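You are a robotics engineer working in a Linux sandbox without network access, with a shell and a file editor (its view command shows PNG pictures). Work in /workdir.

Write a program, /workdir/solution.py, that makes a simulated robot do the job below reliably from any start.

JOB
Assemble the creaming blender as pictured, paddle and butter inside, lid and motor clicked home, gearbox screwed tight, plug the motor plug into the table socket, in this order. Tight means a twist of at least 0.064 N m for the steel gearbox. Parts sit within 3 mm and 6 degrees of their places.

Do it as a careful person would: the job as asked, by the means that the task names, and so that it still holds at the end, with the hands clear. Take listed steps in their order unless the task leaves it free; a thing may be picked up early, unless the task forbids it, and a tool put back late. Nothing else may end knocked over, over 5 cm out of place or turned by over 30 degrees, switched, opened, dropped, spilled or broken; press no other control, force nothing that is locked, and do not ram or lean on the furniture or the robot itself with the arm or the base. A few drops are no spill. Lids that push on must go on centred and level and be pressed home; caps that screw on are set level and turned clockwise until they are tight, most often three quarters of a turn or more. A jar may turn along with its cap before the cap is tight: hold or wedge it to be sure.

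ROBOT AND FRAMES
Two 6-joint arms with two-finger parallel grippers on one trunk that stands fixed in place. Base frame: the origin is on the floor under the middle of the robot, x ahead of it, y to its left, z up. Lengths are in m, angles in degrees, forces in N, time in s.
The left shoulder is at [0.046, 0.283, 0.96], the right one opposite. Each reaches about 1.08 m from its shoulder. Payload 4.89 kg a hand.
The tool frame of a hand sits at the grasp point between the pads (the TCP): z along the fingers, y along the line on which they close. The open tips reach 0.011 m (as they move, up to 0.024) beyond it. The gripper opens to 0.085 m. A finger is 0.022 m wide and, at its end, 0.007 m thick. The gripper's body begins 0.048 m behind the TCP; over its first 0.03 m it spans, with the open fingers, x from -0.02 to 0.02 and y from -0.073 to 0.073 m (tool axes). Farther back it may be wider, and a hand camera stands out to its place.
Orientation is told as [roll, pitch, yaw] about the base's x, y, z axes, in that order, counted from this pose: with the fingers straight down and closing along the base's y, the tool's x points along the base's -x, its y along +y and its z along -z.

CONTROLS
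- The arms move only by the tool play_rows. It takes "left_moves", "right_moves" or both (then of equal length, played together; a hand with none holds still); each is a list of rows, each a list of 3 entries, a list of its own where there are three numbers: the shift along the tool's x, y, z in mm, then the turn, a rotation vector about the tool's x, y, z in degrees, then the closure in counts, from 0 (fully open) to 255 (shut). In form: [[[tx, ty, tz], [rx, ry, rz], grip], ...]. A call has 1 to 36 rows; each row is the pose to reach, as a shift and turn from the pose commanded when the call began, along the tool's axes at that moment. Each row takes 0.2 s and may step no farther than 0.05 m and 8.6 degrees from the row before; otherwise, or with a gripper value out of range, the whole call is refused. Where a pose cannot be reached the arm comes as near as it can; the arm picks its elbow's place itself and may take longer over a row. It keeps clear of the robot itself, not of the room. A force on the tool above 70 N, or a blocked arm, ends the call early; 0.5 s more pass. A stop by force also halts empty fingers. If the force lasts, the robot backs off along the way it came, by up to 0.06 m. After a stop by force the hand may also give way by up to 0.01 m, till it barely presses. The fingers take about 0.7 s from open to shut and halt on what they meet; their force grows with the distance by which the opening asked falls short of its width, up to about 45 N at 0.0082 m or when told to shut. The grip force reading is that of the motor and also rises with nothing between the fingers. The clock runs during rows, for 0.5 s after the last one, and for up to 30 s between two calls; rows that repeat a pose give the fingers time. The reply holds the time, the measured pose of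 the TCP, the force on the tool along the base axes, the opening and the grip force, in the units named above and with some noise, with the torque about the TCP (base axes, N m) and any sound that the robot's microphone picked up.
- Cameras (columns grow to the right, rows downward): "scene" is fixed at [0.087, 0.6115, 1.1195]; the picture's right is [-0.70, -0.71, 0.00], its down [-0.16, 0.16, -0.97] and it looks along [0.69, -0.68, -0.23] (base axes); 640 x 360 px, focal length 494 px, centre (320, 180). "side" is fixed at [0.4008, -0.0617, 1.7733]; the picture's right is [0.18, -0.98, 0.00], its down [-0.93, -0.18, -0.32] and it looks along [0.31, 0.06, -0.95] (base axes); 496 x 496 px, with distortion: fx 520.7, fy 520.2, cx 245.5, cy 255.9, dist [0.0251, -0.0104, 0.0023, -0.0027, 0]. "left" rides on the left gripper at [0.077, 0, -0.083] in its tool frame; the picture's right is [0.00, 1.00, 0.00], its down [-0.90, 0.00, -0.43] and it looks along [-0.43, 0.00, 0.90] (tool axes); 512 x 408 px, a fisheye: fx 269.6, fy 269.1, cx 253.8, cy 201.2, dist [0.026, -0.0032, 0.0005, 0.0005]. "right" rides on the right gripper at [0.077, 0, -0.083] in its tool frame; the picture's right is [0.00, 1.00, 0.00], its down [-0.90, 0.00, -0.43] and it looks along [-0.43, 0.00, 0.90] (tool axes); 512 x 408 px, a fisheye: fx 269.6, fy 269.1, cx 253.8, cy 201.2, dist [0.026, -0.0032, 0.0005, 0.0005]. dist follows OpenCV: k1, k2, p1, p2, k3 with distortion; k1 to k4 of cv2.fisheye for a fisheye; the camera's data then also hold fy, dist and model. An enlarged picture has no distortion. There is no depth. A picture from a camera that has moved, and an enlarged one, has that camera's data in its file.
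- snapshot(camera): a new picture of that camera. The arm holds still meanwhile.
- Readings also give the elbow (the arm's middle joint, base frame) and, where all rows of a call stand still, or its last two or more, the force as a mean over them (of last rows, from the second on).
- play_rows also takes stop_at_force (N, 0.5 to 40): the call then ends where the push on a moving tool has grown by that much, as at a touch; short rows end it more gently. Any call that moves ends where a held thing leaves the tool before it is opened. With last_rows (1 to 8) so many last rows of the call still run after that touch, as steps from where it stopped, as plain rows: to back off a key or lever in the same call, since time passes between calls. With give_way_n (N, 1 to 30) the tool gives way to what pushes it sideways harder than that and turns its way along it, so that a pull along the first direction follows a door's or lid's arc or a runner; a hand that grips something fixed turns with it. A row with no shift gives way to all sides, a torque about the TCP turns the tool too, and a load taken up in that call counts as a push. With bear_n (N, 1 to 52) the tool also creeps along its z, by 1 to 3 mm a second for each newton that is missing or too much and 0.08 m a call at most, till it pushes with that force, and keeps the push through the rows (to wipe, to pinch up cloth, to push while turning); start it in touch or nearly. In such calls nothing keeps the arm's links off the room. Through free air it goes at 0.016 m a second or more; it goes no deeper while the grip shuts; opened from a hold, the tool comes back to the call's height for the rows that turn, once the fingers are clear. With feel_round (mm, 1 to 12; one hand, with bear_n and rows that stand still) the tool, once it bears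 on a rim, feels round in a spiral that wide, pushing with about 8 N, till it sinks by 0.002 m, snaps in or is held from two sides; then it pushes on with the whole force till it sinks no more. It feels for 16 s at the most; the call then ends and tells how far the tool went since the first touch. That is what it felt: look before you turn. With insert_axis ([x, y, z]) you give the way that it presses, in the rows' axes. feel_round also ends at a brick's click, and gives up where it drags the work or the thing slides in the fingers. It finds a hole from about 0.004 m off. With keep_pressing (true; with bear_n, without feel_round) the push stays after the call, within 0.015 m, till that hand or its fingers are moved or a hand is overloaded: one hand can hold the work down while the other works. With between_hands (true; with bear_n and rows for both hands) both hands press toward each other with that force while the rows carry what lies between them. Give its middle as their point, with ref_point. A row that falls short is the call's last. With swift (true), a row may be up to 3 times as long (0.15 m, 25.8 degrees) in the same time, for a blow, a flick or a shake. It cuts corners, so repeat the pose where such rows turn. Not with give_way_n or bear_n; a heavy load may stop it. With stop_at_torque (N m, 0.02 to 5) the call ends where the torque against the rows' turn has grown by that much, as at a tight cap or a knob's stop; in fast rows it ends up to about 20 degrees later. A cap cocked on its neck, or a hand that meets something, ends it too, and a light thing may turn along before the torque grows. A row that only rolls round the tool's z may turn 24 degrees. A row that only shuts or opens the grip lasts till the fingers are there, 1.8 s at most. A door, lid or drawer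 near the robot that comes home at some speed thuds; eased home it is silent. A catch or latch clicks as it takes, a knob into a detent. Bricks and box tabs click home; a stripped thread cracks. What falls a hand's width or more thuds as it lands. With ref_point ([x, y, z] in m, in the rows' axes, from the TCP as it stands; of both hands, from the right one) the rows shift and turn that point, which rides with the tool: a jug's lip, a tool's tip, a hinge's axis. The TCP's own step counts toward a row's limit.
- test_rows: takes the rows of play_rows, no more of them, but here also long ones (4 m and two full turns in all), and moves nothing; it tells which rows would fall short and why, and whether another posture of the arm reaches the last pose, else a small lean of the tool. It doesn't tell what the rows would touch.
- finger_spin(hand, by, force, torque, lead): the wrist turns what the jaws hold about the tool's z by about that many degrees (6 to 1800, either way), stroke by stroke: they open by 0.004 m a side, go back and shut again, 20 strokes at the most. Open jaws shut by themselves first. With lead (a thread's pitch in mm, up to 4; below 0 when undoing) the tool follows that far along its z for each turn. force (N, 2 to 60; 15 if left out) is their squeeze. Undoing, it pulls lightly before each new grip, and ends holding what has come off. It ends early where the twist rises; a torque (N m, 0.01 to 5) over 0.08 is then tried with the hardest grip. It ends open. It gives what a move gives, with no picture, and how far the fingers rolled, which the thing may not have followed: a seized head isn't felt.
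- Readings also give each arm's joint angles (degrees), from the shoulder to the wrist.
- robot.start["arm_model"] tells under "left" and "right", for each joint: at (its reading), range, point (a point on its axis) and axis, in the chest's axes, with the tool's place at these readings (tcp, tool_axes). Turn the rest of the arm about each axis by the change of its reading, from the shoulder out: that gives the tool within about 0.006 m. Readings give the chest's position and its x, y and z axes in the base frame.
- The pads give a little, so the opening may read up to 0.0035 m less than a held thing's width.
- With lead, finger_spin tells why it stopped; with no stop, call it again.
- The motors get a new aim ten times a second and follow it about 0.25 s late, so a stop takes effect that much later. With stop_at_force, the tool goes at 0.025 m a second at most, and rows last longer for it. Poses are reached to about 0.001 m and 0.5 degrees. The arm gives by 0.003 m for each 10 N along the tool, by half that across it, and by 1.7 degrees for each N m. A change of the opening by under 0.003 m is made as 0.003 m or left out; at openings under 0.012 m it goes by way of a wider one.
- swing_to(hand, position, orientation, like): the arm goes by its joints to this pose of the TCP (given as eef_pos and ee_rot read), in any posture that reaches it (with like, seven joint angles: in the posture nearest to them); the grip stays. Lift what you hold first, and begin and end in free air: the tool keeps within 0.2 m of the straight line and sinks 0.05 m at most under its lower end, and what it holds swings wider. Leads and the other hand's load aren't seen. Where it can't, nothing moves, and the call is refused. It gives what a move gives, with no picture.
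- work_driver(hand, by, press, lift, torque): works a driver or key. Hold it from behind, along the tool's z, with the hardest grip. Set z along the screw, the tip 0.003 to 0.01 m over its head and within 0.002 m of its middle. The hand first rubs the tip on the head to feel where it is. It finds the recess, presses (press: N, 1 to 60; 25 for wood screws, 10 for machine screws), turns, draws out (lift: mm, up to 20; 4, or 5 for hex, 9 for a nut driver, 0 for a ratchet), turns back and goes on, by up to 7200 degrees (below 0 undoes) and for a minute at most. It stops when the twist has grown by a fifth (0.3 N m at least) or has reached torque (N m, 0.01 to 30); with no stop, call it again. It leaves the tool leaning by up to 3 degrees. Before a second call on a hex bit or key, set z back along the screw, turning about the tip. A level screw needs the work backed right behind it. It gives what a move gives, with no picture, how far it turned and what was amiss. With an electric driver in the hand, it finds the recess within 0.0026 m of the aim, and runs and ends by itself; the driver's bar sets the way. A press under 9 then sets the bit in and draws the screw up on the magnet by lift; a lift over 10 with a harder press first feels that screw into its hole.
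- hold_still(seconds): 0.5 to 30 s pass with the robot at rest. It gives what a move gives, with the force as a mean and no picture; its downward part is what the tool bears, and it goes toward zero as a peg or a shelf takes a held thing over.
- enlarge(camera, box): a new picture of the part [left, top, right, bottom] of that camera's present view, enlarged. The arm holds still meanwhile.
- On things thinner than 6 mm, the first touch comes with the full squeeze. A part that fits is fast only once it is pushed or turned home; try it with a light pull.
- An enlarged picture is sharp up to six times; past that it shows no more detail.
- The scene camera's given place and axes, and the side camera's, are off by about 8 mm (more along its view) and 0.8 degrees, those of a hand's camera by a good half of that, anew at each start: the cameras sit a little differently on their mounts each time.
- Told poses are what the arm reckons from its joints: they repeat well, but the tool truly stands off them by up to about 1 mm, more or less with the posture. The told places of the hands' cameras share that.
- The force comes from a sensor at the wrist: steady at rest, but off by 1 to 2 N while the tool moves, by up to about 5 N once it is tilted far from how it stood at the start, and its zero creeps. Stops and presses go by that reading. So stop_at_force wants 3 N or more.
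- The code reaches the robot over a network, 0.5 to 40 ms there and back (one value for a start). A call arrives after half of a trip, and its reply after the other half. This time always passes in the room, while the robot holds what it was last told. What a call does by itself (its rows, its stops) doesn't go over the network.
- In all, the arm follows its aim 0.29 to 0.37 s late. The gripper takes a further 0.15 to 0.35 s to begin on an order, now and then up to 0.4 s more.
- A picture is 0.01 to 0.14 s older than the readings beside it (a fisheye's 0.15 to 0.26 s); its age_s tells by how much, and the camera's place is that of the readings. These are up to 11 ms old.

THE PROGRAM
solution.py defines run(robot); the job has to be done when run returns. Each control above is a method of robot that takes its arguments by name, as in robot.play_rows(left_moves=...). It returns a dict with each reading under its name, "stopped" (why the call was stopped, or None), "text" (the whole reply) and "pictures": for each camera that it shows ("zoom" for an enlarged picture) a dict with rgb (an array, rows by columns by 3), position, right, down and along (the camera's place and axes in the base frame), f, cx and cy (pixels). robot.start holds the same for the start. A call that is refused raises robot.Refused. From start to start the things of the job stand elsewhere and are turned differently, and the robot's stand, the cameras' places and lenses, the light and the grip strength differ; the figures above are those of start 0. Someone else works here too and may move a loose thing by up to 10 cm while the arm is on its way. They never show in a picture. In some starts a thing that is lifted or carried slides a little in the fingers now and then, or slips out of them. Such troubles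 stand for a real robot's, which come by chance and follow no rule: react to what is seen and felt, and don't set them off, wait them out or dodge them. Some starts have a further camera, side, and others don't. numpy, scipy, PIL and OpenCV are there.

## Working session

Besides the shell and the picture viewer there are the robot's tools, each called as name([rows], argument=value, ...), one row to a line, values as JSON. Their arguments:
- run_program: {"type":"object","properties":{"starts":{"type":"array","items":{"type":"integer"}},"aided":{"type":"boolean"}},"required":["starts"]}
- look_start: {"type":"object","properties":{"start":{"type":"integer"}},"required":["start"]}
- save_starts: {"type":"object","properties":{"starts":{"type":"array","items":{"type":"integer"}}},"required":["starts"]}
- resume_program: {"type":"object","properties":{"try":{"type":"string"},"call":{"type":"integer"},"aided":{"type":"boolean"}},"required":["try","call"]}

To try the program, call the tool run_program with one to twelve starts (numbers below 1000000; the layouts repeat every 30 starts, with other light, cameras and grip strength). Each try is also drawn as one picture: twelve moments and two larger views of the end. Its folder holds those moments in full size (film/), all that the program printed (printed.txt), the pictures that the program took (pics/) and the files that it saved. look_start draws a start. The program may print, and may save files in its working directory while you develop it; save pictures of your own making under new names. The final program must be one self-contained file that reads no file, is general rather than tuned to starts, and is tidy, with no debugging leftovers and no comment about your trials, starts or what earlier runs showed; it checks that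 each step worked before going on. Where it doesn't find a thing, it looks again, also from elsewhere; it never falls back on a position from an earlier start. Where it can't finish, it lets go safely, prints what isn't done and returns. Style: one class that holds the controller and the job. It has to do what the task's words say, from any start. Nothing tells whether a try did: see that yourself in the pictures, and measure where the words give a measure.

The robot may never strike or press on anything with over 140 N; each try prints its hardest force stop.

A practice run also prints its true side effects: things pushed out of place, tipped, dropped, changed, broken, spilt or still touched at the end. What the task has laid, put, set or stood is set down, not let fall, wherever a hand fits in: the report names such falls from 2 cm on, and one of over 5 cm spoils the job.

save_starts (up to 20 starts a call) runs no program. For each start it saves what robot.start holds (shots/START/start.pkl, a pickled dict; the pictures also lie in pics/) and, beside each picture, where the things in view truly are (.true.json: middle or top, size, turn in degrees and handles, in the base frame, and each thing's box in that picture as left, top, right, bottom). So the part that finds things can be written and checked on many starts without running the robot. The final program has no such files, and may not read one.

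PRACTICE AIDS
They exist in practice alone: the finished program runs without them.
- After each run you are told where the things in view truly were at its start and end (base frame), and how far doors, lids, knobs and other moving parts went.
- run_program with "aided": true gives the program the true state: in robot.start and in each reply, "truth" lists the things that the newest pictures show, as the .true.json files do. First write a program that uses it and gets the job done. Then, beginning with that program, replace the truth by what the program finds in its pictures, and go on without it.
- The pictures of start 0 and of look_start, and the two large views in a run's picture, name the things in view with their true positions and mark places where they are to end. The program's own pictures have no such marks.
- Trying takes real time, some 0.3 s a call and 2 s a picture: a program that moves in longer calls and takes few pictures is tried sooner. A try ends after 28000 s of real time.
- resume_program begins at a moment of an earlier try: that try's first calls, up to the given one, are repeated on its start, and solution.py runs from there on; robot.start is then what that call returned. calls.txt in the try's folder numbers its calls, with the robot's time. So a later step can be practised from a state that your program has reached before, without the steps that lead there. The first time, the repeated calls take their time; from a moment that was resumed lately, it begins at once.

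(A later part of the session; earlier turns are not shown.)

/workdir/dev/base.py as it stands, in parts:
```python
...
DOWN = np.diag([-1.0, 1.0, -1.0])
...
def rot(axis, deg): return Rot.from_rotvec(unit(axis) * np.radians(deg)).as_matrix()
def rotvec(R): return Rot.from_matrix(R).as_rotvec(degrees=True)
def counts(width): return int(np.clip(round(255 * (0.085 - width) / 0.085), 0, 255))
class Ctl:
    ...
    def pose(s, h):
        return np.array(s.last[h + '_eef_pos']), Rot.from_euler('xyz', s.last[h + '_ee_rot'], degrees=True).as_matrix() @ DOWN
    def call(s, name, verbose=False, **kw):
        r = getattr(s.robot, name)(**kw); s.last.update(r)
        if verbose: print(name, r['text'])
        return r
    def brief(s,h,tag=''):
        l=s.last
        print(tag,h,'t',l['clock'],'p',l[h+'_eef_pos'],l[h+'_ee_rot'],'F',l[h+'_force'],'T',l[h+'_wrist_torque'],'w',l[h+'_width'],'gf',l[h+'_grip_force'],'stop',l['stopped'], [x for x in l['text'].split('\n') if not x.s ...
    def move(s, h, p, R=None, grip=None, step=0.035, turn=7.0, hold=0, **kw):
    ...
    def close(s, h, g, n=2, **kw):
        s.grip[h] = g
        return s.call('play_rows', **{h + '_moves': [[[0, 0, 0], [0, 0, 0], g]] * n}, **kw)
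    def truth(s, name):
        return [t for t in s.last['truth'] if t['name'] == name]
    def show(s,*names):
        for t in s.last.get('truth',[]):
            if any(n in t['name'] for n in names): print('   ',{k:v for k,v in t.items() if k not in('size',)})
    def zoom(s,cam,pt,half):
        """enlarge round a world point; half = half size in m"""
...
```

```bash
cd /workdir; d=$(ls -d runs/* | tail -1); echo $d; cut -c1-260 $d/printed.txt; ls $d/pics
```

```text
runs/004_start0
/workdir/runs/004_start0 ['.link', 'solution.py', 'printed.txt', 'pics'] True
1.678025245666504 dict_keys(['stopped', 'text', 'clock', 'left_eef_pos', 'left_ee_rot', 'left_force', 'left_wrist_torque', 'left_width', 'left_grip_force', 'left_joint angles', 'left_elbow', 'right_eef_pos', 'right_ee_rot', 'right_force', 'right_wrist_torque',
clock: 1.7
left_eef_pos: [0.6201, 0.1999, 0.9994]
left_ee_rot: [0.0, 0.1, 0.0]
left_force: [-0.6, 0.7, 0.7]
left_wrist_torque: [-0.1, -0.09, 0.01]
left_width: 0.0851
left_grip_force: 0.0
left_joint angles: [8.6, 15.8, 0.0, 93.1, 108.9, 90.0, 8.6]
left_elbow: [0.1739, 0.396, 1.369]
right_eef_pos: [0.5179, -0.2154, 1.0394]
right_ee_rot: [0.0, 0.0, 0.0]
right_force: [0.3, 0.4, 0.4]
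right_wrist_torque: [-0.07, 0.03, -0.01]
right_width: 0.0851
right_grip_force: 0.1
right_joint angles: [8.6, 0.7, 0.0, 104.6, 105.3, 90.0, 8.6]
right_elbow: [0.0638, -0.4121, 1.3851]
left joints allow a turn about the tool's z of: [180.0, -160.0]
chest position: [-0.0001, 0.0002, 0.96]
chest axes: [[1.0, 0.0, -0.0001], [0.0, 1.0, 0.0], [0.0001, 0.0, 1.0]]
30 1.3 left t 3.2 p [0.6197, 0.1996, 1.0] [0.0, 0.0, 0.0] F [-0.4, 0.5, 0.4] T [-0.06, -0.05, 0.0] w 0.0752 gf 0.1 stop None ["left joints allow a turn about the tool's z of: [180.0, -160.0]"]
60 1.2 left t 4.8 p [0.6197, 0.1996, 1.0] [0.0, 0.0, 0.0] F [-0.4, 0.6, 0.5] T [-0.07, -0.05, 0.01] w 0.0653 gf 0.0 stop None ["left joints allow a turn about the tool's z of: [180.0, -160.0]"]
90 1.3 left t 6.1 p [0.6197, 0.1996, 1.0] [0.0, 0.0, 0.0] F [-0.5, 0.6, 0.4] T [-0.07, -0.08, 0.01] w 0.055 gf 0.1 stop None ["left joints allow a turn about the tool's z of: [180.0, -160.0]"]
120 1.8 left t 7.6 p [0.6197, 0.1996, 1.0] [0.0, 0.0, 0.0] F [-0.2, 0.6, 0.5] T [-0.08, -0.03, 0.0] w 0.0451 gf 0.0 stop None ["left joints allow a turn about the tool's z of: [180.0, -160.0]"]
150 1.1 left t 9.1 p [0.6197, 0.1996, 1.0] [0.0, 0.0, 0.0] F [-0.6, 0.7, 0.5] T [-0.08, -0.08, 0.01] w 0.0352 gf 0.1 stop None ["left joints allow a turn about the tool's z of: [180.0, -160.0]"]
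180 1.2 left t 10.6 p [0.6197, 0.1996, 1.0] [0.0, 0.0, 0.0] F [-0.5, 0.8, 0.5] T [-0.09, -0.07, 0.02] w 0.0253 gf 0.0 stop None ["left joints allow a turn about the tool's z of: [180.0, -160.0]"]
200 1.9 left t 12.3 p [0.6197, 0.1996, 1.0] [0.0, 0.0, 0.0] F [-0.4, 0.8, 0.5] T [-0.09, -0.05, 0.01] w 0.0182 gf 0.1 stop None ["left joints allow a turn about the tool's z of: [180.0, -160.0]"]
220 2.2 left t 13.8 p [0.6197, 0.1996, 1.0] [0.0, 0.0, 0.0] F [-0.5, 0.7, 0.5] T [-0.1, -0.06, 0.0] w 0.0112 gf 0.0 stop None ["left joints allow a turn about the tool's z of: [180.0, -160.0]"]
240 1.7 left t 15.4 p [0.6197, 0.1996, 1.0] [0.0, 0.0, 0.0] F [-0.5, 0.7, 0.5] T [-0.09, -0.07, 0.01] w 0.0048 gf 0.0 stop None ["left joints allow a turn about the tool's z of: [180.0, -160.0]"]
255 1.5 left t 16.7 p [0.6197, 0.1996, 1.0] [0.0, 0.0, 0.0] F [-0.7, 0.7, 0.4] T [-0.09, -0.1, 0.01] w 0.0 gf 35.4 stop None ["left joints allow a turn about the tool's z of: [180.0, -160.0]"]
0 1.7 left t 18.8 p [0.6197, 0.1996, 1.0] [0.0, 0.0, 0.0] F [-0.6, 0.7, 0.4] T [-0.09, -0.08, 0.02] w 0.0851 gf 0.0 stop None ["left joints allow a turn about the tool's z of: [180.0, -160.0]"]
 left t 20.4 p [0.65, 0.2005, 0.9796] [0.0, -24.9, 0.0] F [-1.1, 0.7, 1.4] T [-0.07, -0.05, -0.03] w 0.0851 gf 0.1 stop None ["left joints allow a turn about the tool's z of: [180.0, -160.0]"]
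[9.7, 13.6, 0.0, 109.8, 147.9, 94.0, 8.8] [0.  0.1 0. ]
 left t 21.9 p [0.6502, 0.2006, 0.9799] [-0.1, -25.0, 0.0] F [-1.0, 0.4, 1.7] T [-0.06, -0.02, -0.02] w 0.0851 gf 0.1 stop None []
 left t 23.9 p [0.6498, 0.2, 0.9798] [0.1, -24.9, 39.8] F [-0.4, 0.8, 0.9] T [-0.17, -0.04, -0.05] w 0.0851 gf 0.0 stop None ["left joints allow a turn about the tool's z of: [220.0, -120.0]"]
[15.9, 17.9, 0.0, 101.1, 133.6, 110.4, 53.1] [-0.01563444  0.09984161  0.18142245]
 left t 25.4 p [0.6499, 0.1999, 0.9802] [0.1, -24.9, 39.7] F [-0.6, 1.0, 1.0] T [-0.19, -0.05, -0.07] w 0.0851 gf 0.0 stop None []
 left t 29.4 p [0.6502, 0.1998, 0.98] [13.2, 21.3, -57.1] F [-0.6, 0.5, -0.2] T [-0.12, -0.12, -0.04] w 0.0851 gf 0.0 stop None ["left joints allow a turn about the tool's z of: [130.0, -210.0]"]
[17.1, 26.4, 0.0, 82.6, 101.2, 113.7, -40.8] [ 0.07063453 -0.07947013 -0.40244793]
 left t 30.9 p [0.6502, 0.1999, 0.9801] [13.3, 21.3, -57.0] F [-0.6, 0.4, -0.1] T [-0.11, -0.11, -0.04] w 0.0851 gf 0.1 stop None []
 left t 36.9 p [0.65, 0.2001, 0.9802] [0.0, -0.2, 119.8] F [-0.1, 0.7, -0.2] T [-0.1, -0.02, 0.0] w 0.0851 gf 0.0 stop None ["left joints allow a turn about the tool's z of: [300.0, -40.0]"]
[8.2, 20.4, 0.0, 89.9, 110.2, 90.1, 128.0] [ 0.00034907 -0.1999998   0.1999998 ]
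 left t 38.4 p [0.65, 0.2001, 0.9803] [0.0, -0.1, 119.7] F [-0.3, 0.7, 0.0] T [-0.1, -0.04, 0.0] w 0.0851 gf 0.0 stop None []
{'stopped': None, 'text': 'left hand would fall short: row 2 (row 2: joint 6 at its end (1 is at the shoulder); short by 0.312 m and 1.0 degrees; another posture of the arm reaches the last pose)', 'left hand would fall short': 'row 2 (row 2: joint 6 at its en
000_left.json
000_left.png
000_right.json
000_right.png
000_scene.json
000_scene.png
000_side.json
000_side.png
018_left.json
018_left.png
022_left.json
022_left.png
026_left.json
026_left.png
030_left.json
030_left.png
```

```bash
cd /workdir; python3 - <<'E'
import cv2,numpy as np,glob
fs=sorted(glob.glob('/workdir/runs/004_start0/pics/0[1-9]*left.png'))
ims=[cv2.imread(f) for f in fs]
cv2.imwrite('/tmp/a.png',np.vstack([np.hstack(ims[0:2]),np.hstack(ims[2:4])]))
import json,pickle
S={}
for i in range(30):
    for f in glob.glob(f'shots/{i}/pics/*.true.json'):
        for t in json.load(open(f))['things']:
            if 'size' in t: S.setdefault(t['name'],set()).add(tuple(t['size']))
    s=pickle.load(open(f'shots/{i}/start.pkl','rb'))
    if i<6: print([(k,p['f'],p['cx'],p['cy'],p.get('fy'),p.get('dist'),p['rgb'].shape) for k,p in s['pictures'].items() if k in('left','right')], s['chest position'])
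print(S)
E
```

```text
[('right', 269.6, 253.8, 201.2, 269.1, array([ 0.026 , -0.0032,  0.0005,  0.0005]), (408, 512, 3)), ('left', 269.6, 253.8, 201.2, 269.1, array([ 0.026 , -0.0032,  0.0005,  0.0005]), (408, 512, 3))] [-0.0002, 0.0002, 0.96]
[('right', 269.6, 253.8, 201.2, 269.1, array([ 0.026 , -0.0032,  0.0005,  0.0005]), (408, 512, 3)), ('left', 269.6, 253.8, 201.2, 269.1, array([ 0.026 , -0.0032,  0.0005,  0.0005]), (408, 512, 3))] [0.0001, -0.0, 0.96]
[('right', 269.6, 253.8, 201.2, 269.1, array([ 0.026 , -0.0032,  0.0005,  0.0005]), (408, 512, 3)), ('left', 269.6, 253.8, 201.2, 269.1, array([ 0.026 , -0.0032,  0.0005,  0.0005]), (408, 512, 3))] [-0.0, 0.0, 0.9599]
[('right', 269.6, 253.8, 201.2, 269.1, array([ 0.026 , -0.0032,  0.0005,  0.0005]), (408, 512, 3)), ('left', 269.6, 253.8, 201.2, 269.1, array([ 0.026 , -0.0032,  0.0005,  0.0005]), (408, 512, 3))] [-0.0001, 0.0, 0.96]
[('right', 269.6, 253.8, 201.2, 269.1, array([ 0.026 , -0.0032,  0.0005,  0.0005]), (408, 512, 3)), ('left', 269.6, 253.8, 201.2, 269.1, array([ 0.026 , -0.0032,  0.0005,  0.0005]), (408, 512, 3))] [0.0002, 0.0, 0.96]
[('right', 269.6, 253.8, 201.2, 269.1, array([ 0.026 , -0.0032,  0.0005,  0.0005]), (408, 512, 3)), ('left', 269.6, 253.8, 201.2, 269.1, array([ 0.026 , -0.0032,  0.0005,  0.0005]), (408, 512, 3))] [-0.0, -0.0, 0.9601]
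{'round creaming tub': {(0.128, 0.128, 0.085)}, 'creaming paddle': {(0.104, 0.024, 0.092)}, 'butter cube': {(0.026, 0.026, 0.026)}, 'creaming tub lid': {(0.133, 0.133, 0.034)}, 'steel gearbox': {(0.053, 0.053, 0.046)}, 'blender motor': {(0.054, 0.054, 0.188)}, 'motor plug': {(0.036, 0.018, 0.053)}, 'table socket': {(0.084, 0.084, 0.022)}, 'butter plate': {(0.12, 0.075, 0.008)}, 'brownie': {(0.046, 0.046, 0.025)}, 'motor holder': {(0.09, 0.09, 0.02)}}
```

View /tmp/a.png

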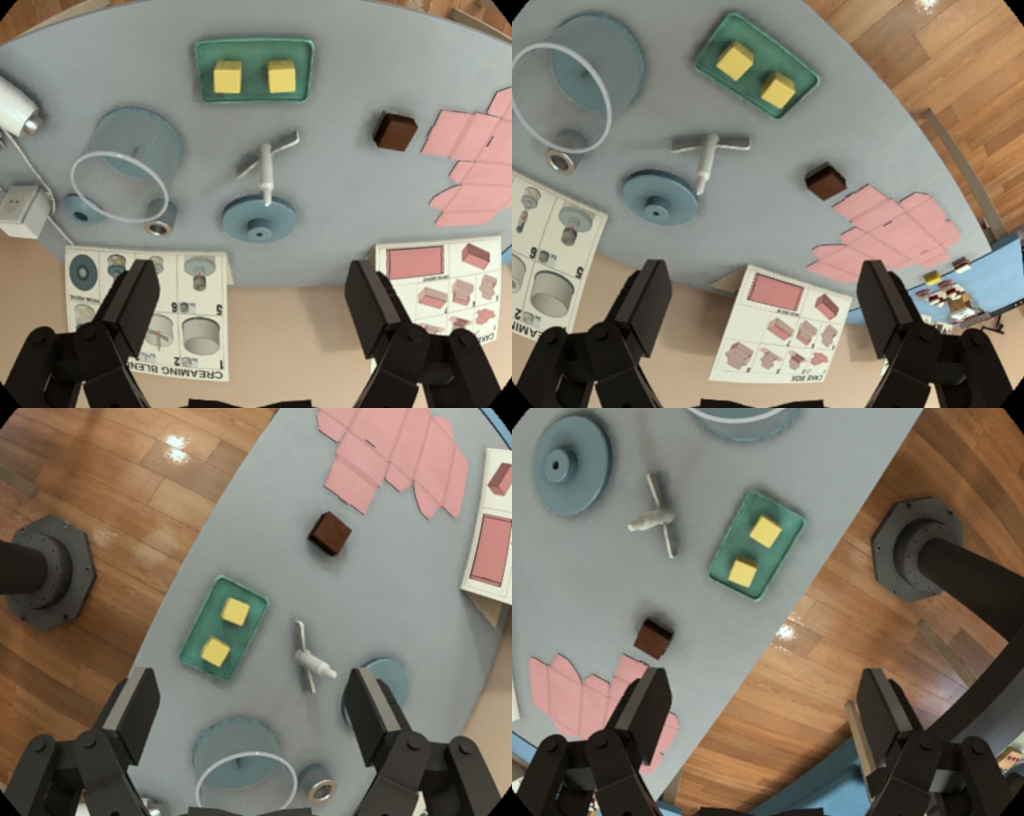

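```bash
cd /workdir; cat > dev/cam.py <<'E'
import numpy as np, cv2, json
def load(path):
    p=json.load(open(path.replace('.png','.json')))
    for k in ('position','right','down','along'): p[k]=np.array(p[k])
    p['rgb']=cv2.imread(path)[:,:,::-1].copy(); return p
def project(p,P):
    v=(np.asarray(P)-p['position'])@np.array([p['right'],p['down'],p['along']]).T
    m=p.get('model')
    if m=='fisheye':
        r=np.maximum(np.hypot(v[...,0],v[...,1]),1e-9); th=np.arctan2(r,v[...,2]); k=p['dist']; t2=th*th
        s=th*(1+t2*(k[0]+t2*(k[1]+t2*(k[2]+t2*k[3]))))/r; x,y=v[...,0]*s,v[...,1]*s
    else:
        x,y=v[...,0]/v[...,2],v[...,1]/v[...,2]
        if m=='radial':
            k1,k2,p1,p2,k3=p['dist']; r2=x*x+y*y; g=1+r2*(k1+r2*(k2+r2*k3))
            x,y=x*g+2*p1*x*y+p2*(r2+2*x*x),y*g+p1*(r2+2*y*y)+2*p2*x*y
    return np.stack([p['cx']+p['f']*x,p['cy']+p.get('fy',p['f'])*y],-1)
def ortho(p,z,x0=0.5,x1=1.12,y0=-0.38,y1=0.5,res=0.002):
    xs=np.arange(x1,x0,-res); ys=np.arange(y1,y0,-res); Xg,Yg=np.meshgrid(xs,ys,indexing='ij')
    uv=project(p,np.stack([Xg,Yg,Xg*0+z],-1)).astype(np.float32)-0.5
    return cv2.remap(p['rgb'],uv[...,0],uv[...,1],cv2.INTER_LINEAR)
E
cd dev; python3 - <<'E'
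from cam import *
ims=[]
for i in range(10,30):
    p=load(f'/workdir/shots/{i}/pics/000_side.png'); im=ortho(p,0.76,x1=1.12,x0=0.52)[:,:,::-1].copy(); cv2.putText(im,str(i),(5,25),0,0.9,(0,255,0),2); ims.append(im)
cv2.imwrite('/tmp/a.png',np.vstack([np.hstack(ims[r*4:r*4+4]) for r in range(5)]))
E
```

```text
(no output)
```

View /tmp/a.png

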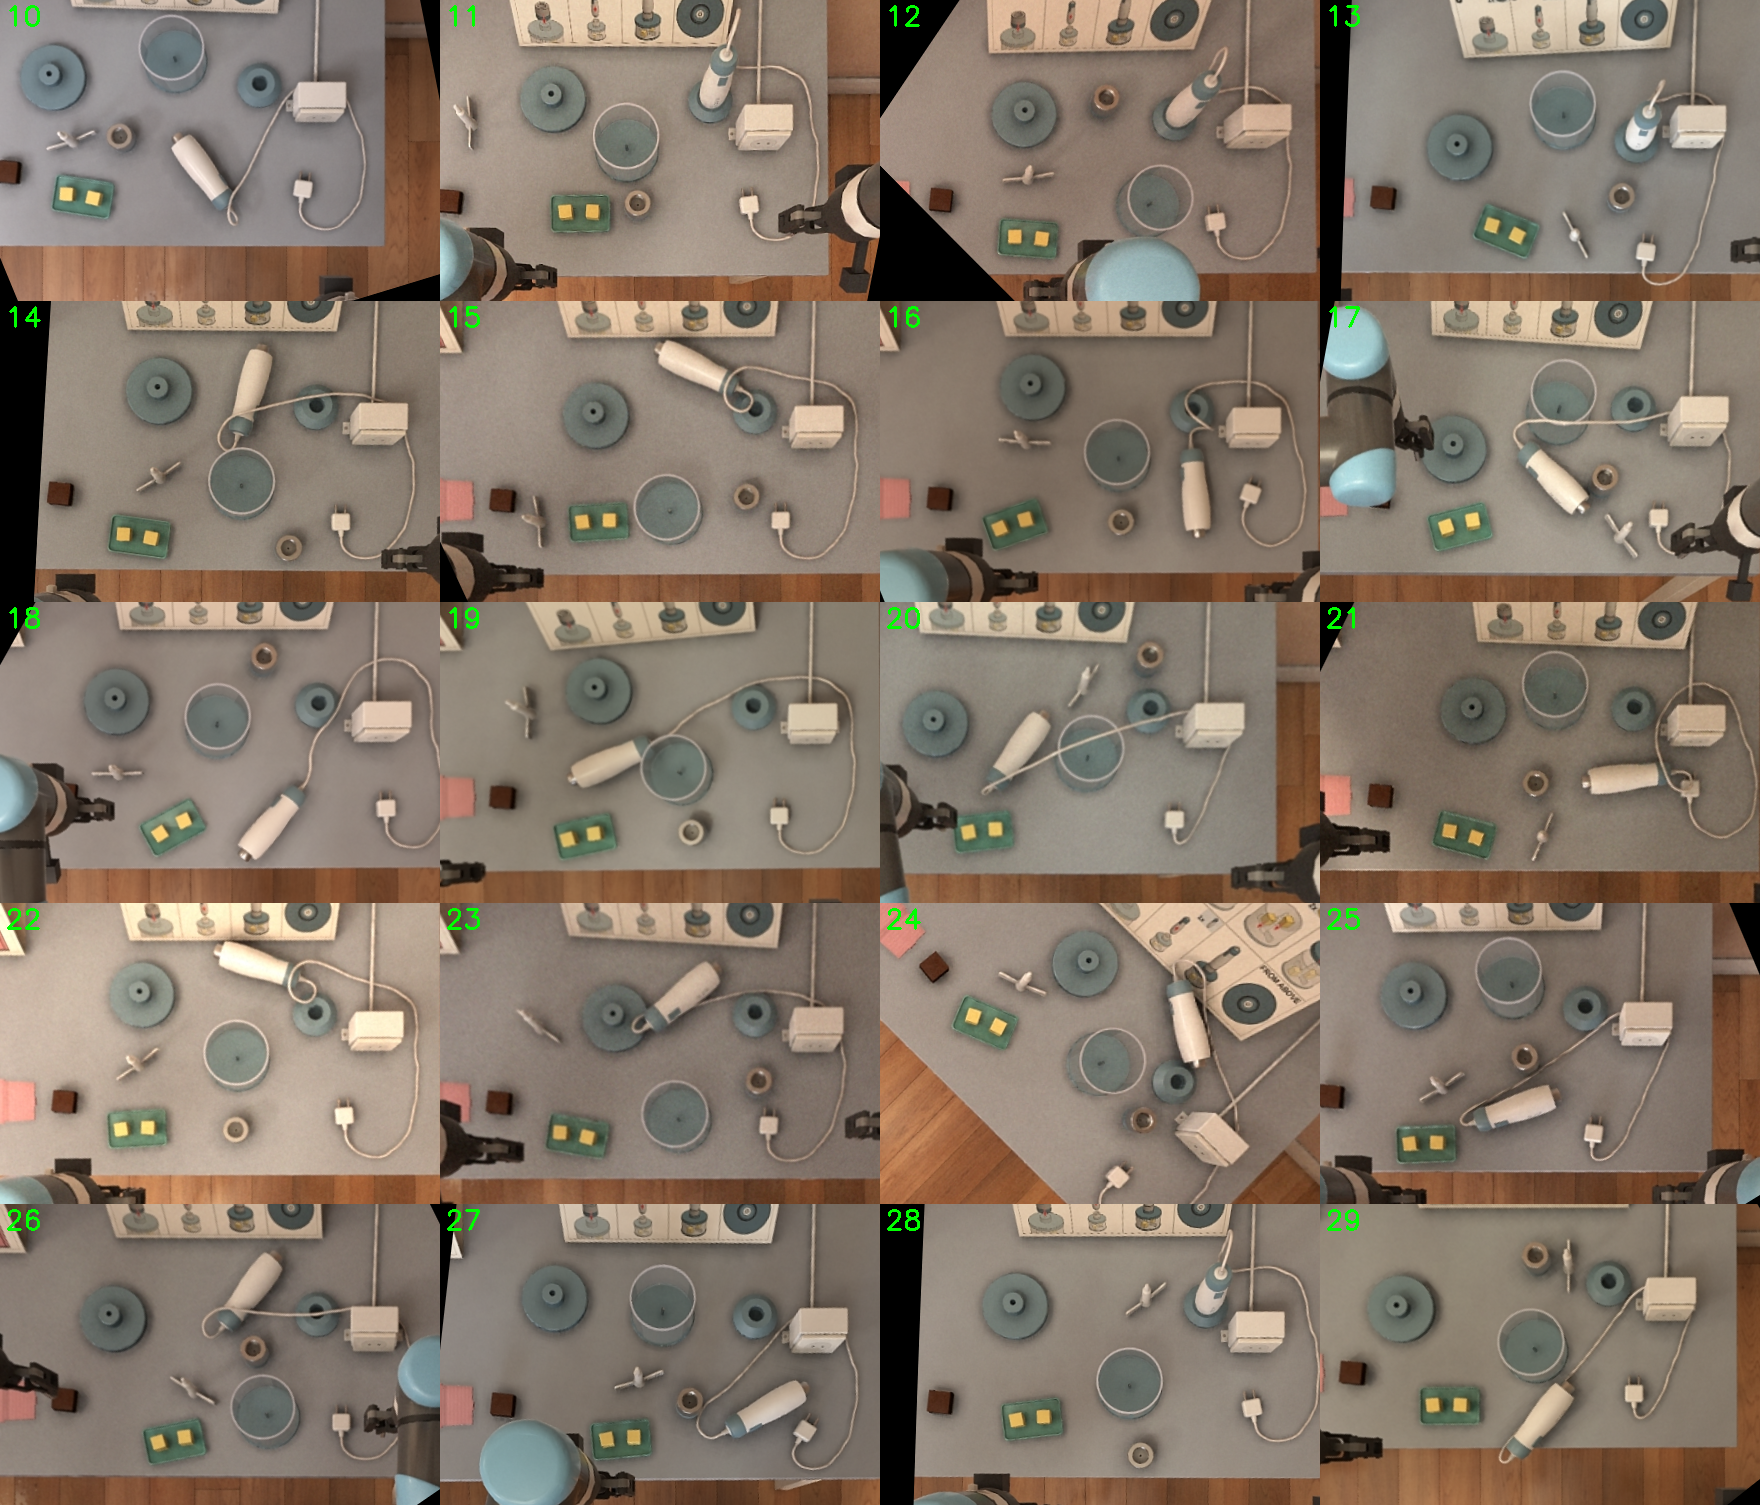

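```bash
cd /workdir; cat > dev/kin.py <<'E'
import numpy as np
def arm_geometry(model, chest):
    pt, ax = np.array(model['point']), np.array(model['axis'])
    n = ax[1]; flat = lambda v: np.linalg.norm(v - (v @ n) * n)
    return dict(base=pt[0] + chest, side=float(np.sign(ax[0][2])), upper=flat(pt[3]-pt[1]), fore=flat(pt[4]-pt[3]),
                offset=(pt[6]-pt[0]) @ n, wrist=(pt[6]-pt[5]) @ ax[5] * -np.sign(ax[0][2]), tool=abs((np.array(model['tcp'])-pt[5]) @ np.array(model['tool_axes'])[2]))
def ik(g, p, R):
    """vectorised; returns q (...,6) deg, reach slack"""
    p=np.asarray(p); x, z = R[..., 0], R[..., 2]
    W = p - g['tool'] * z - g['base']
    rho = np.hypot(W[..., 0], W[..., 1])
    phi = np.arctan2(W[..., 1], W[..., 0]) - np.arcsin(np.clip(g['offset'] / rho, -1, 1))
    u = np.stack([np.cos(phi), np.sin(phi), 0 * phi], -1); n = np.stack([-np.sin(phi), np.cos(phi), 0 * phi], -1)
    e = np.cross(z, n); e /= np.linalg.norm(e, axis=-1, keepdims=True)
    P = W - g['wrist'] * e
    r, h = (P * u).sum(-1), P[..., 2]; d = np.hypot(r, h)
    a, b = g['upper'], g['fore']
    q4 = np.arccos(np.clip((d*d - a*a - b*b) / (2*a*b), -1, 1))
    q2 = np.arctan2(r, h) - np.arctan2(b*np.sin(q4), a + b*np.cos(q4))
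    q5 = np.pi/2 + q2 + q4 - np.arctan2((e*u).sum(-1), e[..., 2])
    q5=(q5+np.radians(76))%(2*np.pi)-np.radians(76)
    q6 = np.arccos(np.clip(g['side'] * (z*n).sum(-1), -1, 1))
    q7 = g['side']*np.arctan2((np.cross(-e, x) * z).sum(-1), (-e * x).sum(-1))
    return np.degrees(np.stack([g['side']*phi, q2, q4, q5, q6, q7], -1)), a + b - d
E
cd dev; python3 - <<'E'
from kin import *; from base import *
s=pickle.load(open('../shots/0/start.pkl','rb'))
G={h:arm_geometry(s['arm_model'][h],np.array(s['chest position'])) for h in('left','right')}; print(G)
for h in G: print(ik(G[h],s[h+'_eef_pos'],DOWN), s[h+'_joint angles'])
for R in [rot(Y,-25)@DOWN, rot(Z,40)@rot(Y,-25)@DOWN, rot(X,25)@rot(Z,-60)@DOWN, rot(Z,120)@DOWN]: print(np.round(ik(G['left'],[0.65,0.2,0.98],R)[0],1))
def poe(m,q):
    T=np.eye(4); q=np.insert(q,2,0)
    for i in range(7):
        if i==2: continue
        R=rot(m['axis'][i],q[i]-m['at'][i]); M=np.eye(4); M[:3,:3]=R; M[:3,3]=np.array(m['point'][i])-R@m['point'][i]; T=T@M
    return T[:3,:3]@m['tcp']+T[:3,3]+[0,0,.96], T[:3,:3]@np.array(m['tool_axes']).T
for h in G:
    R=rot(Z,30)@rot(X,25)@rot(Y,-50)@rot(Z,100)@DOWN; q,_=ik(G[h],[0.8,0,0.9],R); p,R2=poe(s['arm_model'][h],q); print(q,p,rotvec(R.T@R2))
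E
```

```text
{'left': {'base': array([0.0598, 0.4202, 0.96  ]), 'side': -1.0, 'upper': np.float64(0.4250374299183643), 'fore': np.float64(0.3920628902689468), 'offset': np.float64(-0.13400814), 'wrist': np.float64(0.09995276000000004), 'tool': np.float64(0.24199005999999998)}, 'right': {'base': array([ 0.0598, -0.4198,  0.96  ]), 'side': 1.0, 'upper': np.float64(0.42502806072018257), 'fore': np.float64(0.3920387882260057), 'offset': np.float64(0.13404192), 'wrist': np.float64(0.09997337999999995), 'tool': np.float64(0.2420609)}}
(array([ 5.97603661, 10.02049999, 79.11193483, 89.13243482, 90.        ,
        5.97603661]), np.float64(0.18676373206956076)) [6.0, 10.0, 0.0, 79.1, 89.1, 90.0, 6.0]
(array([  8.56107139,   0.70717133, 104.60590766, 105.31307899,
        90.        ,   8.56107139]), np.float64(0.31676029718892973)) [8.6, 0.7, 0.0, 104.6, 105.3, 90.0, 8.6]
[  9.8  13.6 109.7 148.   94.1   8.9]
[ 16.   18.  101.  133.6 110.5  53.3]
[ 17.2  26.5  82.5 101.2 113.8 -41.2]
[  8.2  20.4  90.  110.4  90.  128.2]
[ 33.71358785  59.35930277  53.42749815 122.11442867 143.81676857
 147.16761566] [ 8.00197166e-01 -1.45377315e-04  8.99973972e-01] [ 0.00030017  0.00097009 -0.00408068]
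[ 12.24899695  47.65194608  87.83906587 183.47996251  60.50992108
 -92.58351314] [ 8.00123306e-01 -1.84417264e-04  8.99966490e-01] [-0.00497289 -0.0022118  -0.00068431]
```

```bash
cd /workdir; cat > dev/e2.py <<'E'
def run(robot):
    c=Ctl(robot); c.cams=robot.start['pictures']; h='left'
    T={t['name']:np.array(t['centre']) for t in robot.start['truth'] if 'centre' in t}
    tub=T['round creaming tub']; pad=T['creaming paddle']
    c.move('right',[0.5,-0.35,1.1])
    R=rot(Z,0)@DOWN
    c.move(h,[pad[0],pad[1],0.92],R,grip=counts(0.045))
    c.move(h,[pad[0],pad[1],0.808],R,hold=1); c.brief(h,'at paddle')
    c.zoom('scene',[pad[0],pad[1],0.82],0.08)
    c.close(h,counts(0.008)); c.brief(h,'grip')
    c.move(h,[pad[0],pad[1],0.93],R); c.brief(h,'lift'); c.call('snapshot',camera='left'); c.show('paddle')
    c.move(h,[tub[0],tub[1],0.93],R,hold=1); c.call('snapshot',camera='left'); c.zoom('scene',[tub[0],tub[1],0.88],0.08); c.show('paddle')
    c.move(h,[tub[0],tub[1],0.85],R,hold=1); c.call('snapshot',camera='left')
    c.move(h,[tub[0],tub[1],0.80],R,step=0.005,stop_at_force=5); c.brief(h,'insert'); c.zoom('scene',[tub[0],tub[1],0.81],0.08); c.show('paddle','round')
    c.call('hold_still',seconds=0.5); c.brief(h)
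    c.close(h,counts(0.03)); c.move(h,[tub[0],tub[1],0.95],R); c.call('snapshot',camera='left'); c.show('paddle','round')
    # butter
    cubes=[t for t in robot.start['truth'] if t['name']=='butter cube']
    yaw=c.truth('creaming paddle')[0]['yaw']
    for k,t in enumerate(cubes):
        p=np.array(t['centre']); R=rot(Z,(t['yaw']+45)%90-45+90)@DOWN
        c.move(h,[p[0],p[1],0.93],R,grip=counts(0.045))
        c.move(h,[p[0],p[1],0.77-0.010+0.024],R,hold=1)
        c.close(h,counts(0.0255) if k==0 else counts(0.024)); c.brief(h,'butter grip'); c.zoom('scene',[p[0],p[1],0.79],0.06)
        c.move(h,[p[0],p[1],0.92],R); c.call('snapshot',camera='left'); c.brief(h,'lifted'); c.show('butter cube')
        a=np.radians(yaw+90+180*k); d=np.array([np.cos(a),np.sin(a),0]); R=rot(Z,yaw+90)@DOWN
        q=tub+d*0.031
        c.move(h,[q[0],q[1],0.92],R); c.move(h,[q[0],q[1],0.86],R)
        c.move(h,[q[0],q[1],0.78],R,step=0.005,stop_at_force=4); c.brief(h,'butter down'); c.zoom('scene',[tub[0],tub[1],0.81],0.08); c.call('snapshot',camera='left'); c.show('butter cube','paddle','round')
        p=c.pose(h)[0]; c.move(h,p+[0,0,0.003]); c.close(h,counts(0.031)); c.move(h,[q[0],q[1],0.93],R); c.call('snapshot',camera='left'); c.show('butter cube','paddle','round')
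    print('.'*1500)
E
cat dev/base.py dev/e2.py > solution.py; cat > dev/m.py <<'E'
import sys,glob,cv2,numpy as np
# montage: m.py rundir pattern cols size
d=sys.argv[1]; 
if d=='last': d=sorted(glob.glob('/workdir/runs/*'))[-1]
elif not d.startswith('/'): d=glob.glob('/workdir/runs/'+d+'*')[0]
fs=sorted(sum([glob.glob(d+'/pics/'+p+'.png') for p in sys.argv[2].split(',')],[])); fs=[f for f in fs if '/000_' not in f]
cols=int(sys.argv[3]); w=int(sys.argv[4]); hh=int(sys.argv[5]) if len(sys.argv)>5 else w*4//5
if len(sys.argv)>6: fs=eval('fs['+sys.argv[6]+']')
ims=[]
for f in fs:
    im=cv2.imread(f); s=min(w/im.shape[1],hh/im.shape[0]); im=cv2.resize(im,None,fx=s,fy=s,interpolation=cv2.INTER_AREA)
    o=np.zeros((hh,w,3),np.uint8); o[:im.shape[0],:im.shape[1]]=im[:hh,:w]; cv2.putText(o,f.split('/')[-1][:-4],(3,14),0,0.5,(0,255,0),1); ims.append(o)
while len(ims)%cols: ims.append(ims[0]*0)
cv2.imwrite('/tmp/a.png',np.vstack([np.hstack(ims[i:i+cols]) for i in range(0,len(ims),cols)])); print(len(fs))
E
sed -i "s/if not x.startswith(('left_','right_','chest','clock'))/if not x.startswith(('left_','right_','chest','clock','left joints','right joints'))/; s/print('   ',{k:v for k,v in t.items() if k not in('size',)})/print('   ',t['name'],t.get('centre'),t.get('yaw'),t.get('tilt'),t.get('foot_top_z'),t.get('corners',''))/" dev/base.py; cat dev/base.py dev/e2.py > solution.py
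```

```text
(no output)
```

run_program(starts=[0], aided=true)

```text
start 0: the program ran to its end; ended at 58 s after 48 calls; force stops 0; side effects: none; picture: runs/005_start0/film.png
truly, at the start (base frame, m): round creaming tub middle [0.766, 0.04, 0.782], turned -86.0 degrees; creaming paddle middle [0.78, 0.215, 0.786], turned -49.0 degrees; butter cube middle [0.664, 0.228, 0.757], turned -84.0 degrees; butter cube middle [0.665, 0.174, 0.757], turned -93.0 degrees; creaming tub lid middle [0.936, 0.209, 0.757], turned -83.0 degrees; steel gearbox middle [0.907, 0.041, 0.763], turned 100.0 degrees; blender motor middle [0.627, -0.147, 0.765], turned -62.0 degrees; motor plug middle [0.711, -0.225, 0.749], turned -82.0 degrees; table socket middle [0.846, -0.245, 0.784], turned -90.0 degrees; motor cord middle [0.742, -0.247, 0.751]; butter plate middle [0.664, 0.201, 0.744], turned -89.0 degrees; brownie middle [0.73, 0.38, 0.752], turned -96.0 degrees
truly, at the end (base frame, m): round creaming tub middle [0.766, 0.04, 0.782], turned -86.0 degrees; creaming paddle middle [0.766, 0.041, 0.792], turned -49.0 degrees; butter cube middle [0.791, 0.061, 0.759], turned -141.0 degrees; butter cube middle [0.743, 0.02, 0.759], turned -136.0 degrees; creaming tub lid middle [0.936, 0.209, 0.757], turned -83.0 degrees; steel gearbox middle [0.907, 0.041, 0.763], turned 100.0 degrees; blender motor middle [0.627, -0.147, 0.765], turned -62.0 degrees; motor plug middle [0.711, -0.225, 0.749], turned -82.0 degrees; table socket middle [0.846, -0.245, 0.784], turned -90.0 degrees; butter plate middle [0.664, 0.201, 0.744], turned -89.0 degrees; motor holder middle [0.91, -0.13, 0.75], turned -90.0 degrees; motor cord middle [0.742, -0.247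, 0.751]; brownie middle [0.73, 0.38, 0.752], turned -96.0 degrees; creaming blender leaflet middle [1.154, -0.068, 0.873], turned -89.0 degrees
truly, parts that move: pink cake box right inner wall turns from 90 (shut) to 0 (open) degrees: 0 at the start, 0 to 0 on the way, 0 at the end; pink cake box right wall top turns from 90 (shut) to 0 (open) degrees: -0 at the start, -0 to -0 on the way, -0 at the end; pink cake box right outer wall turns from 90 (shut) to 0 (open) degrees: -0 at the start, -0 to -0 on the way, -0 at the end; pink cake box right back ear turns from 90 (shut) to 0 (open) degrees: 0 at the start, 0 to 0 on the way, 0 at the end; pink cake box right lid wing turns from 90 (shut) to 0 (open) degrees: 0 at the start, 0 to 0 on the way, 0 at the end; pink cake box right front ear turns from 90 (shut) to 0 (open) degrees: -0 at the start, -0 to -0 on the way, -0 at the end
.893] -93.0 0 [0.88, 0.906] 
butter down left t 54.2 p [0.7426, 0.0199, 0.8036] [-0.1, 0.2, 41.0] F [0.0, 0.1, 1.2] T [0.0, 0.06, 0.03] w 0.025 gf 4.4 stop stopped in row 14 (left hand): the force on the tool changed by as much as was asked; the commanded pose now lies on the row's line, as far along as the tool got ["stopped in row 14 (left hand): the force on the tool changed by as much as was asked; the commanded pose now lies on the row's line, as far along as the tool got"]
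    round creaming tub [0.766, 0.04, 0.782] -86.0 0 [0.74, 0.825] 
    creaming paddle [0.766, 0.041, 0.792] -49.0 0 [0.746, 0.838] 
    butter cube [0.791, 0.061, 0.759] -141.0 0 [0.746, 0.772] 
    butter cube [0.743, 0.02, 0.777] -139.0 0 [0.764, 0.79] 
    round creaming tub [0.766, 0.04, 0.782] -86.0 0 [0.74, 0.825] 
    creaming paddle [0.766, 0.041, 0.792] -49.0 0 [0.746, 0.838] 
    butter cube [0.791, 0.061, 0.759] -141.0 0 [0.746, 0.772] 
    butter cube [0.743, 0.02, 0.759] -136.0 0 [0.746, 0.772] 
............................................................................................................................................................................................................................................................................................................................................................................................................................................................................................................................................................................................................................................................................................................................................................................................................................................................................................................................................................................................................................................................................................................................................................................................................................................................................................................................................................................................................................................................................................................................................................
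```

```bash
cd /workdir; d=$(ls -d runs/* | tail -1); echo $d; cut -c1-260 $d/printed.txt | grep -v '^\.\.\.'; python3 dev/m.py last '*zoom' 3 560 315
```

```text
runs/005_start0
at paddle left t 6.0 p [0.7801, 0.2151, 0.8077] [0.0, 0.0, 0.0] F [-0.4, 0.6, 0.0] T [-0.09, -0.05, 0.02] w 0.0451 gf 0.0 stop None []
grip left t 8.6 p [0.7802, 0.2151, 0.8078] [0.0, 0.0, 0.0] F [-0.6, 0.6, 0.2] T [-0.08, -0.07, 0.02] w 0.0157 gf 31.8 stop None []
lift left t 10.1 p [0.7794, 0.2142, 0.9296] [0.0, 0.1, 0.0] F [-0.8, -0.1, 0.1] T [0.02, -0.11, 0.01] w 0.0157 gf 32.1 stop None []
    creaming paddle [0.779, 0.214, 0.908] -49.0 0 [0.862, 0.954] 
    creaming paddle [0.766, 0.04, 0.908] -49.0 0 [0.862, 0.955] 
insert left t 16.2 p [0.7662, 0.0405, 0.8137] [0.2, 0.1, 0.0] F [-0.5, 0.3, 1.7] T [-0.04, -0.07, 0.02] w 0.0157 gf 32.2 stop stopped in row 10 (left hand): the force on the tool changed by as much as was asked; the commanded pose now lies on the row's line, a
    round creaming tub [0.766, 0.04, 0.782] -86.0 0 [0.74, 0.825] 
    creaming paddle [0.766, 0.041, 0.792] -49.0 0 [0.746, 0.838] 
 left t 17.2 p [0.7662, 0.0405, 0.8137] [0.2, 0.1, 0.0] F [-0.7, 0.1, 0.9] T [-0.01, -0.1, 0.02] w 0.0157 gf 32.6 stop None []
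    round creaming tub [0.766, 0.04, 0.782] -86.0 0 [0.74, 0.825] 
    creaming paddle [0.766, 0.041, 0.792] -49.0 0 [0.746, 0.838] 
butter grip left t 27.2 p [0.6645, 0.2275, 0.7843] [0.0, 0.3, 96.0] F [-0.8, 0.1, 0.7] T [0.01, -0.13, 0.02] w 0.0256 gf 1.2 stop None []
lifted left t 28.8 p [0.6639, 0.2281, 0.9201] [0.0, 0.0, 96.0] F [-0.5, -0.4, -0.1] T [0.08, -0.06, 0.0] w 0.0256 gf 1.0 stop None ['taken']
    butter cube [0.664, 0.229, 0.893] -84.0 0 [0.88, 0.906] 
    butter cube [0.665, 0.174, 0.757] -93.0 0 [0.744, 0.77] 
butter down left t 35.7 p [0.7897, 0.0601, 0.8037] [-0.3, -0.2, 41.0] F [-0.5, -0.3, 1.1] T [0.02, -0.04, 0.03] w 0.0256 gf 0.5 stop stopped in row 14 (left hand): the force on the tool changed by as much as was asked; the commanded pose now lies on the row's 
    round creaming tub [0.766, 0.04, 0.782] -86.0 0 [0.74, 0.825] 
    creaming paddle [0.766, 0.041, 0.792] -49.0 0 [0.746, 0.838] 
    butter cube [0.791, 0.061, 0.776] -139.0 1 [0.763, 0.79] 
    butter cube [0.665, 0.174, 0.757] -93.0 0 [0.744, 0.77] 
    round creaming tub [0.766, 0.04, 0.782] -86.0 0 [0.74, 0.825] 
    creaming paddle [0.766, 0.041, 0.792] -49.0 0 [0.746, 0.838] 
    butter cube [0.791, 0.061, 0.759] -141.0 0 [0.746, 0.772] 
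    butter cube [0.665, 0.174, 0.757] -93.0 0 [0.744, 0.77] 
butter grip left t 45.8 p [0.6652, 0.1738, 0.784] [0.0, -0.1, 87.1] F [-0.7, 0.2, 0.6] T [-0.04, -0.11, 0.02] w 0.025 gf 4.4 stop None []
lifted left t 47.4 p [0.6648, 0.1741, 0.9199] [-0.1, -0.1, 87.1] F [-0.5, 0.6, -0.3] T [-0.08, -0.06, 0.0] w 0.025 gf 4.6 stop None ['taken']
    butter cube [0.791, 0.061, 0.759] -141.0 0 [0.746, 0.772] 
    butter cube [0.665, 0.174, 0.893] -93.0 0 [0.88, 0.906] 
butter down left t 54.2 p [0.7426, 0.0199, 0.8036] [-0.1, 0.2, 41.0] F [0.0, 0.1, 1.2] T [0.0, 0.06, 0.03] w 0.025 gf 4.4 stop stopped in row 14 (left hand): the force on the tool changed by as much as was asked; the commanded pose now lies on the row's line, 
    round creaming tub [0.766, 0.04, 0.782] -86.0 0 [0.74, 0.825] 
    creaming paddle [0.766, 0.041, 0.792] -49.0 0 [0.746, 0.838] 
    butter cube [0.791, 0.061, 0.759] -141.0 0 [0.746, 0.772] 
    butter cube [0.743, 0.02, 0.777] -139.0 0 [0.764, 0.79] 
    round creaming tub [0.766, 0.04, 0.782] -86.0 0 [0.74, 0.825] 
    creaming paddle [0.766, 0.041, 0.792] -49.0 0 [0.746, 0.838] 
    butter cube [0.791, 0.061, 0.759] -141.0 0 [0.746, 0.772] 
    butter cube [0.743, 0.02, 0.759] -136.0 0 [0.746, 0.772] 
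7
```

View /tmp/a.png

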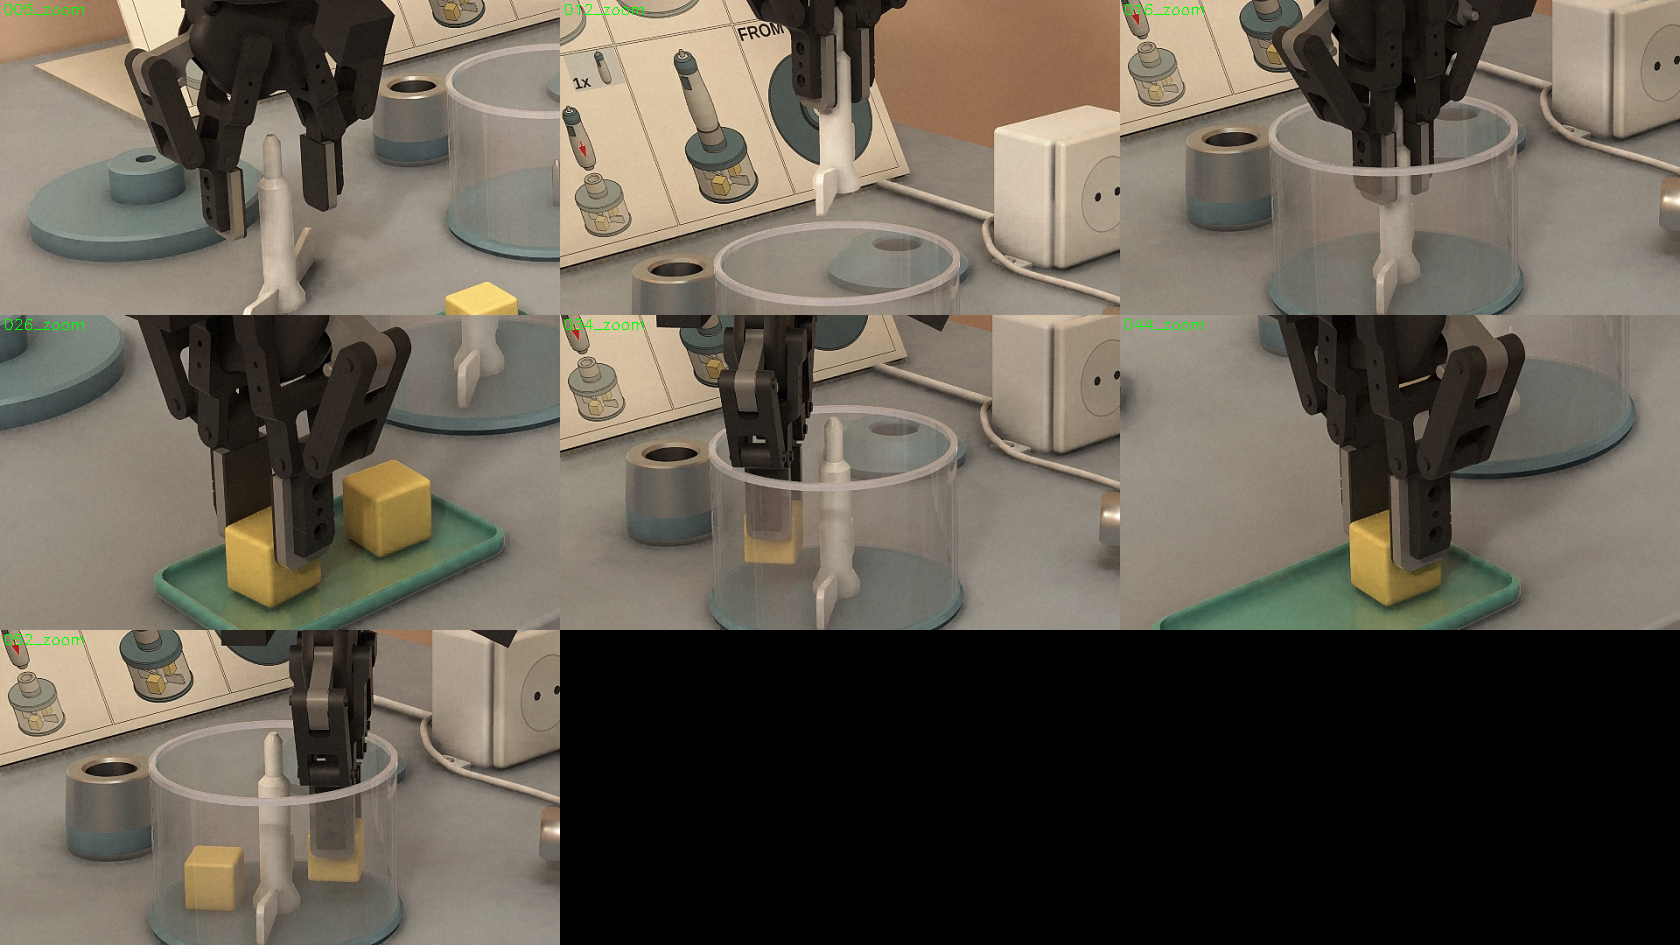

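```bash
cd /workdir; python3 - <<'E'
s=open('dev/base.py').read()
s=s.replace("'stop',l['stopped'], [x for x","[x[:150] for x")
open('dev/base.py','w').write(s)
E
cat > dev/e3.py <<'E'
def run(robot):
    c=Ctl(robot); c.cams=pickle.load(open('/workdir/shots/0/start.pkl','rb'))['pictures']; h='left'
    c.call('hold_still',seconds=0.5)
    tub=np.array([0.766,0.040,0.78]); lid=np.array([0.936,0.209,0.757]); g=np.array([0.907,0.041,0.763])
    R=DOWN
    c.move(h,[lid[0],lid[1],0.93],R,grip=counts(0.06))
    c.move(h,[lid[0],lid[1],0.780],R,hold=1); c.brief(h,'at lid')
    c.close(h,counts(0.025)); c.brief(h,'grip')
    c.move(h,[lid[0],lid[1],0.92],R); c.brief(h,'lift'); c.call('snapshot',camera='left'); c.show('lid')
    c.move(h,[tub[0],tub[1],0.90],R,hold=1); c.call('snapshot',camera='left'); c.zoom('scene',[tub[0],tub[1],0.85],0.08); c.show('lid')
    c.move(h,[tub[0],tub[1],0.84],R,step=0.004,stop_at_force=4); c.brief(h,'touch'); c.zoom('scene',[tub[0],tub[1],0.83],0.08); c.show('lid','round')
    p=c.pose(h)[0]
    for f in (8,15,22,30,40):
        c.close(h,c.grip[h],n=6,bear_n=f); c.brief(h,f'press {f}')
    c.zoom('scene',[tub[0],tub[1],0.83],0.08); c.show('lid','round')
    c.close(h,counts(0.06)); c.brief(h); c.move(h,[tub[0],tub[1],0.95],R); c.call('snapshot',camera='left'); c.show('lid','round')
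    R=rot(Y,-12)@DOWN
    c.move(h,[g[0],g[1],0.92],R,grip=0); c.move(h,[g[0],g[1],0.778],R,hold=1); c.brief(h,'at gear')
    c.close(h,counts(0.042)); c.brief(h,'grip')
    c.move(h,[g[0],g[1],0.93],R); c.brief(h,'lift'); c.call('snapshot',camera='left'); c.show('gear')
    c.move(h,[tub[0],tub[1],0.91],R,hold=1); c.zoom('scene',[tub[0],tub[1],0.86],0.06); c.show('gear')
    c.move(h,[tub[0],tub[1],0.85],R,step=0.004,stop_at_force=4); c.brief(h,'touch'); c.zoom('scene',[tub[0],tub[1],0.86],0.06); c.show('gear','lid','round')
    c.close(h,0); p=c.pose(h)[0]; c.move(h,[tub[0],tub[1],0.93],DOWN); c.call('snapshot',camera='left'); c.show('gear','lid','round')
    z=c.truth('steel gearbox')[0]['foot_top_z'][1]
    c.move(h,[tub[0],tub[1],z-0.003],DOWN,hold=1)
    for k in range(3):
        c.call('finger_spin',hand=h,by=180,force=20,torque=0.12,lead=2.0); c.brief(h,'spin'); c.zoom('scene',[tub[0],tub[1],0.86],0.06); c.show('gear','lid','round')
    c.move(h,[tub[0],tub[1],0.97],DOWN,grip=0); c.call('snapshot',camera='left');c.zoom('scene',[tub[0],tub[1],0.86],0.06); c.show('gear','lid','round')
    print('\n'*1500)
E
cat dev/base.py dev/e3.py > solution.py
```

```text
(no output)
```

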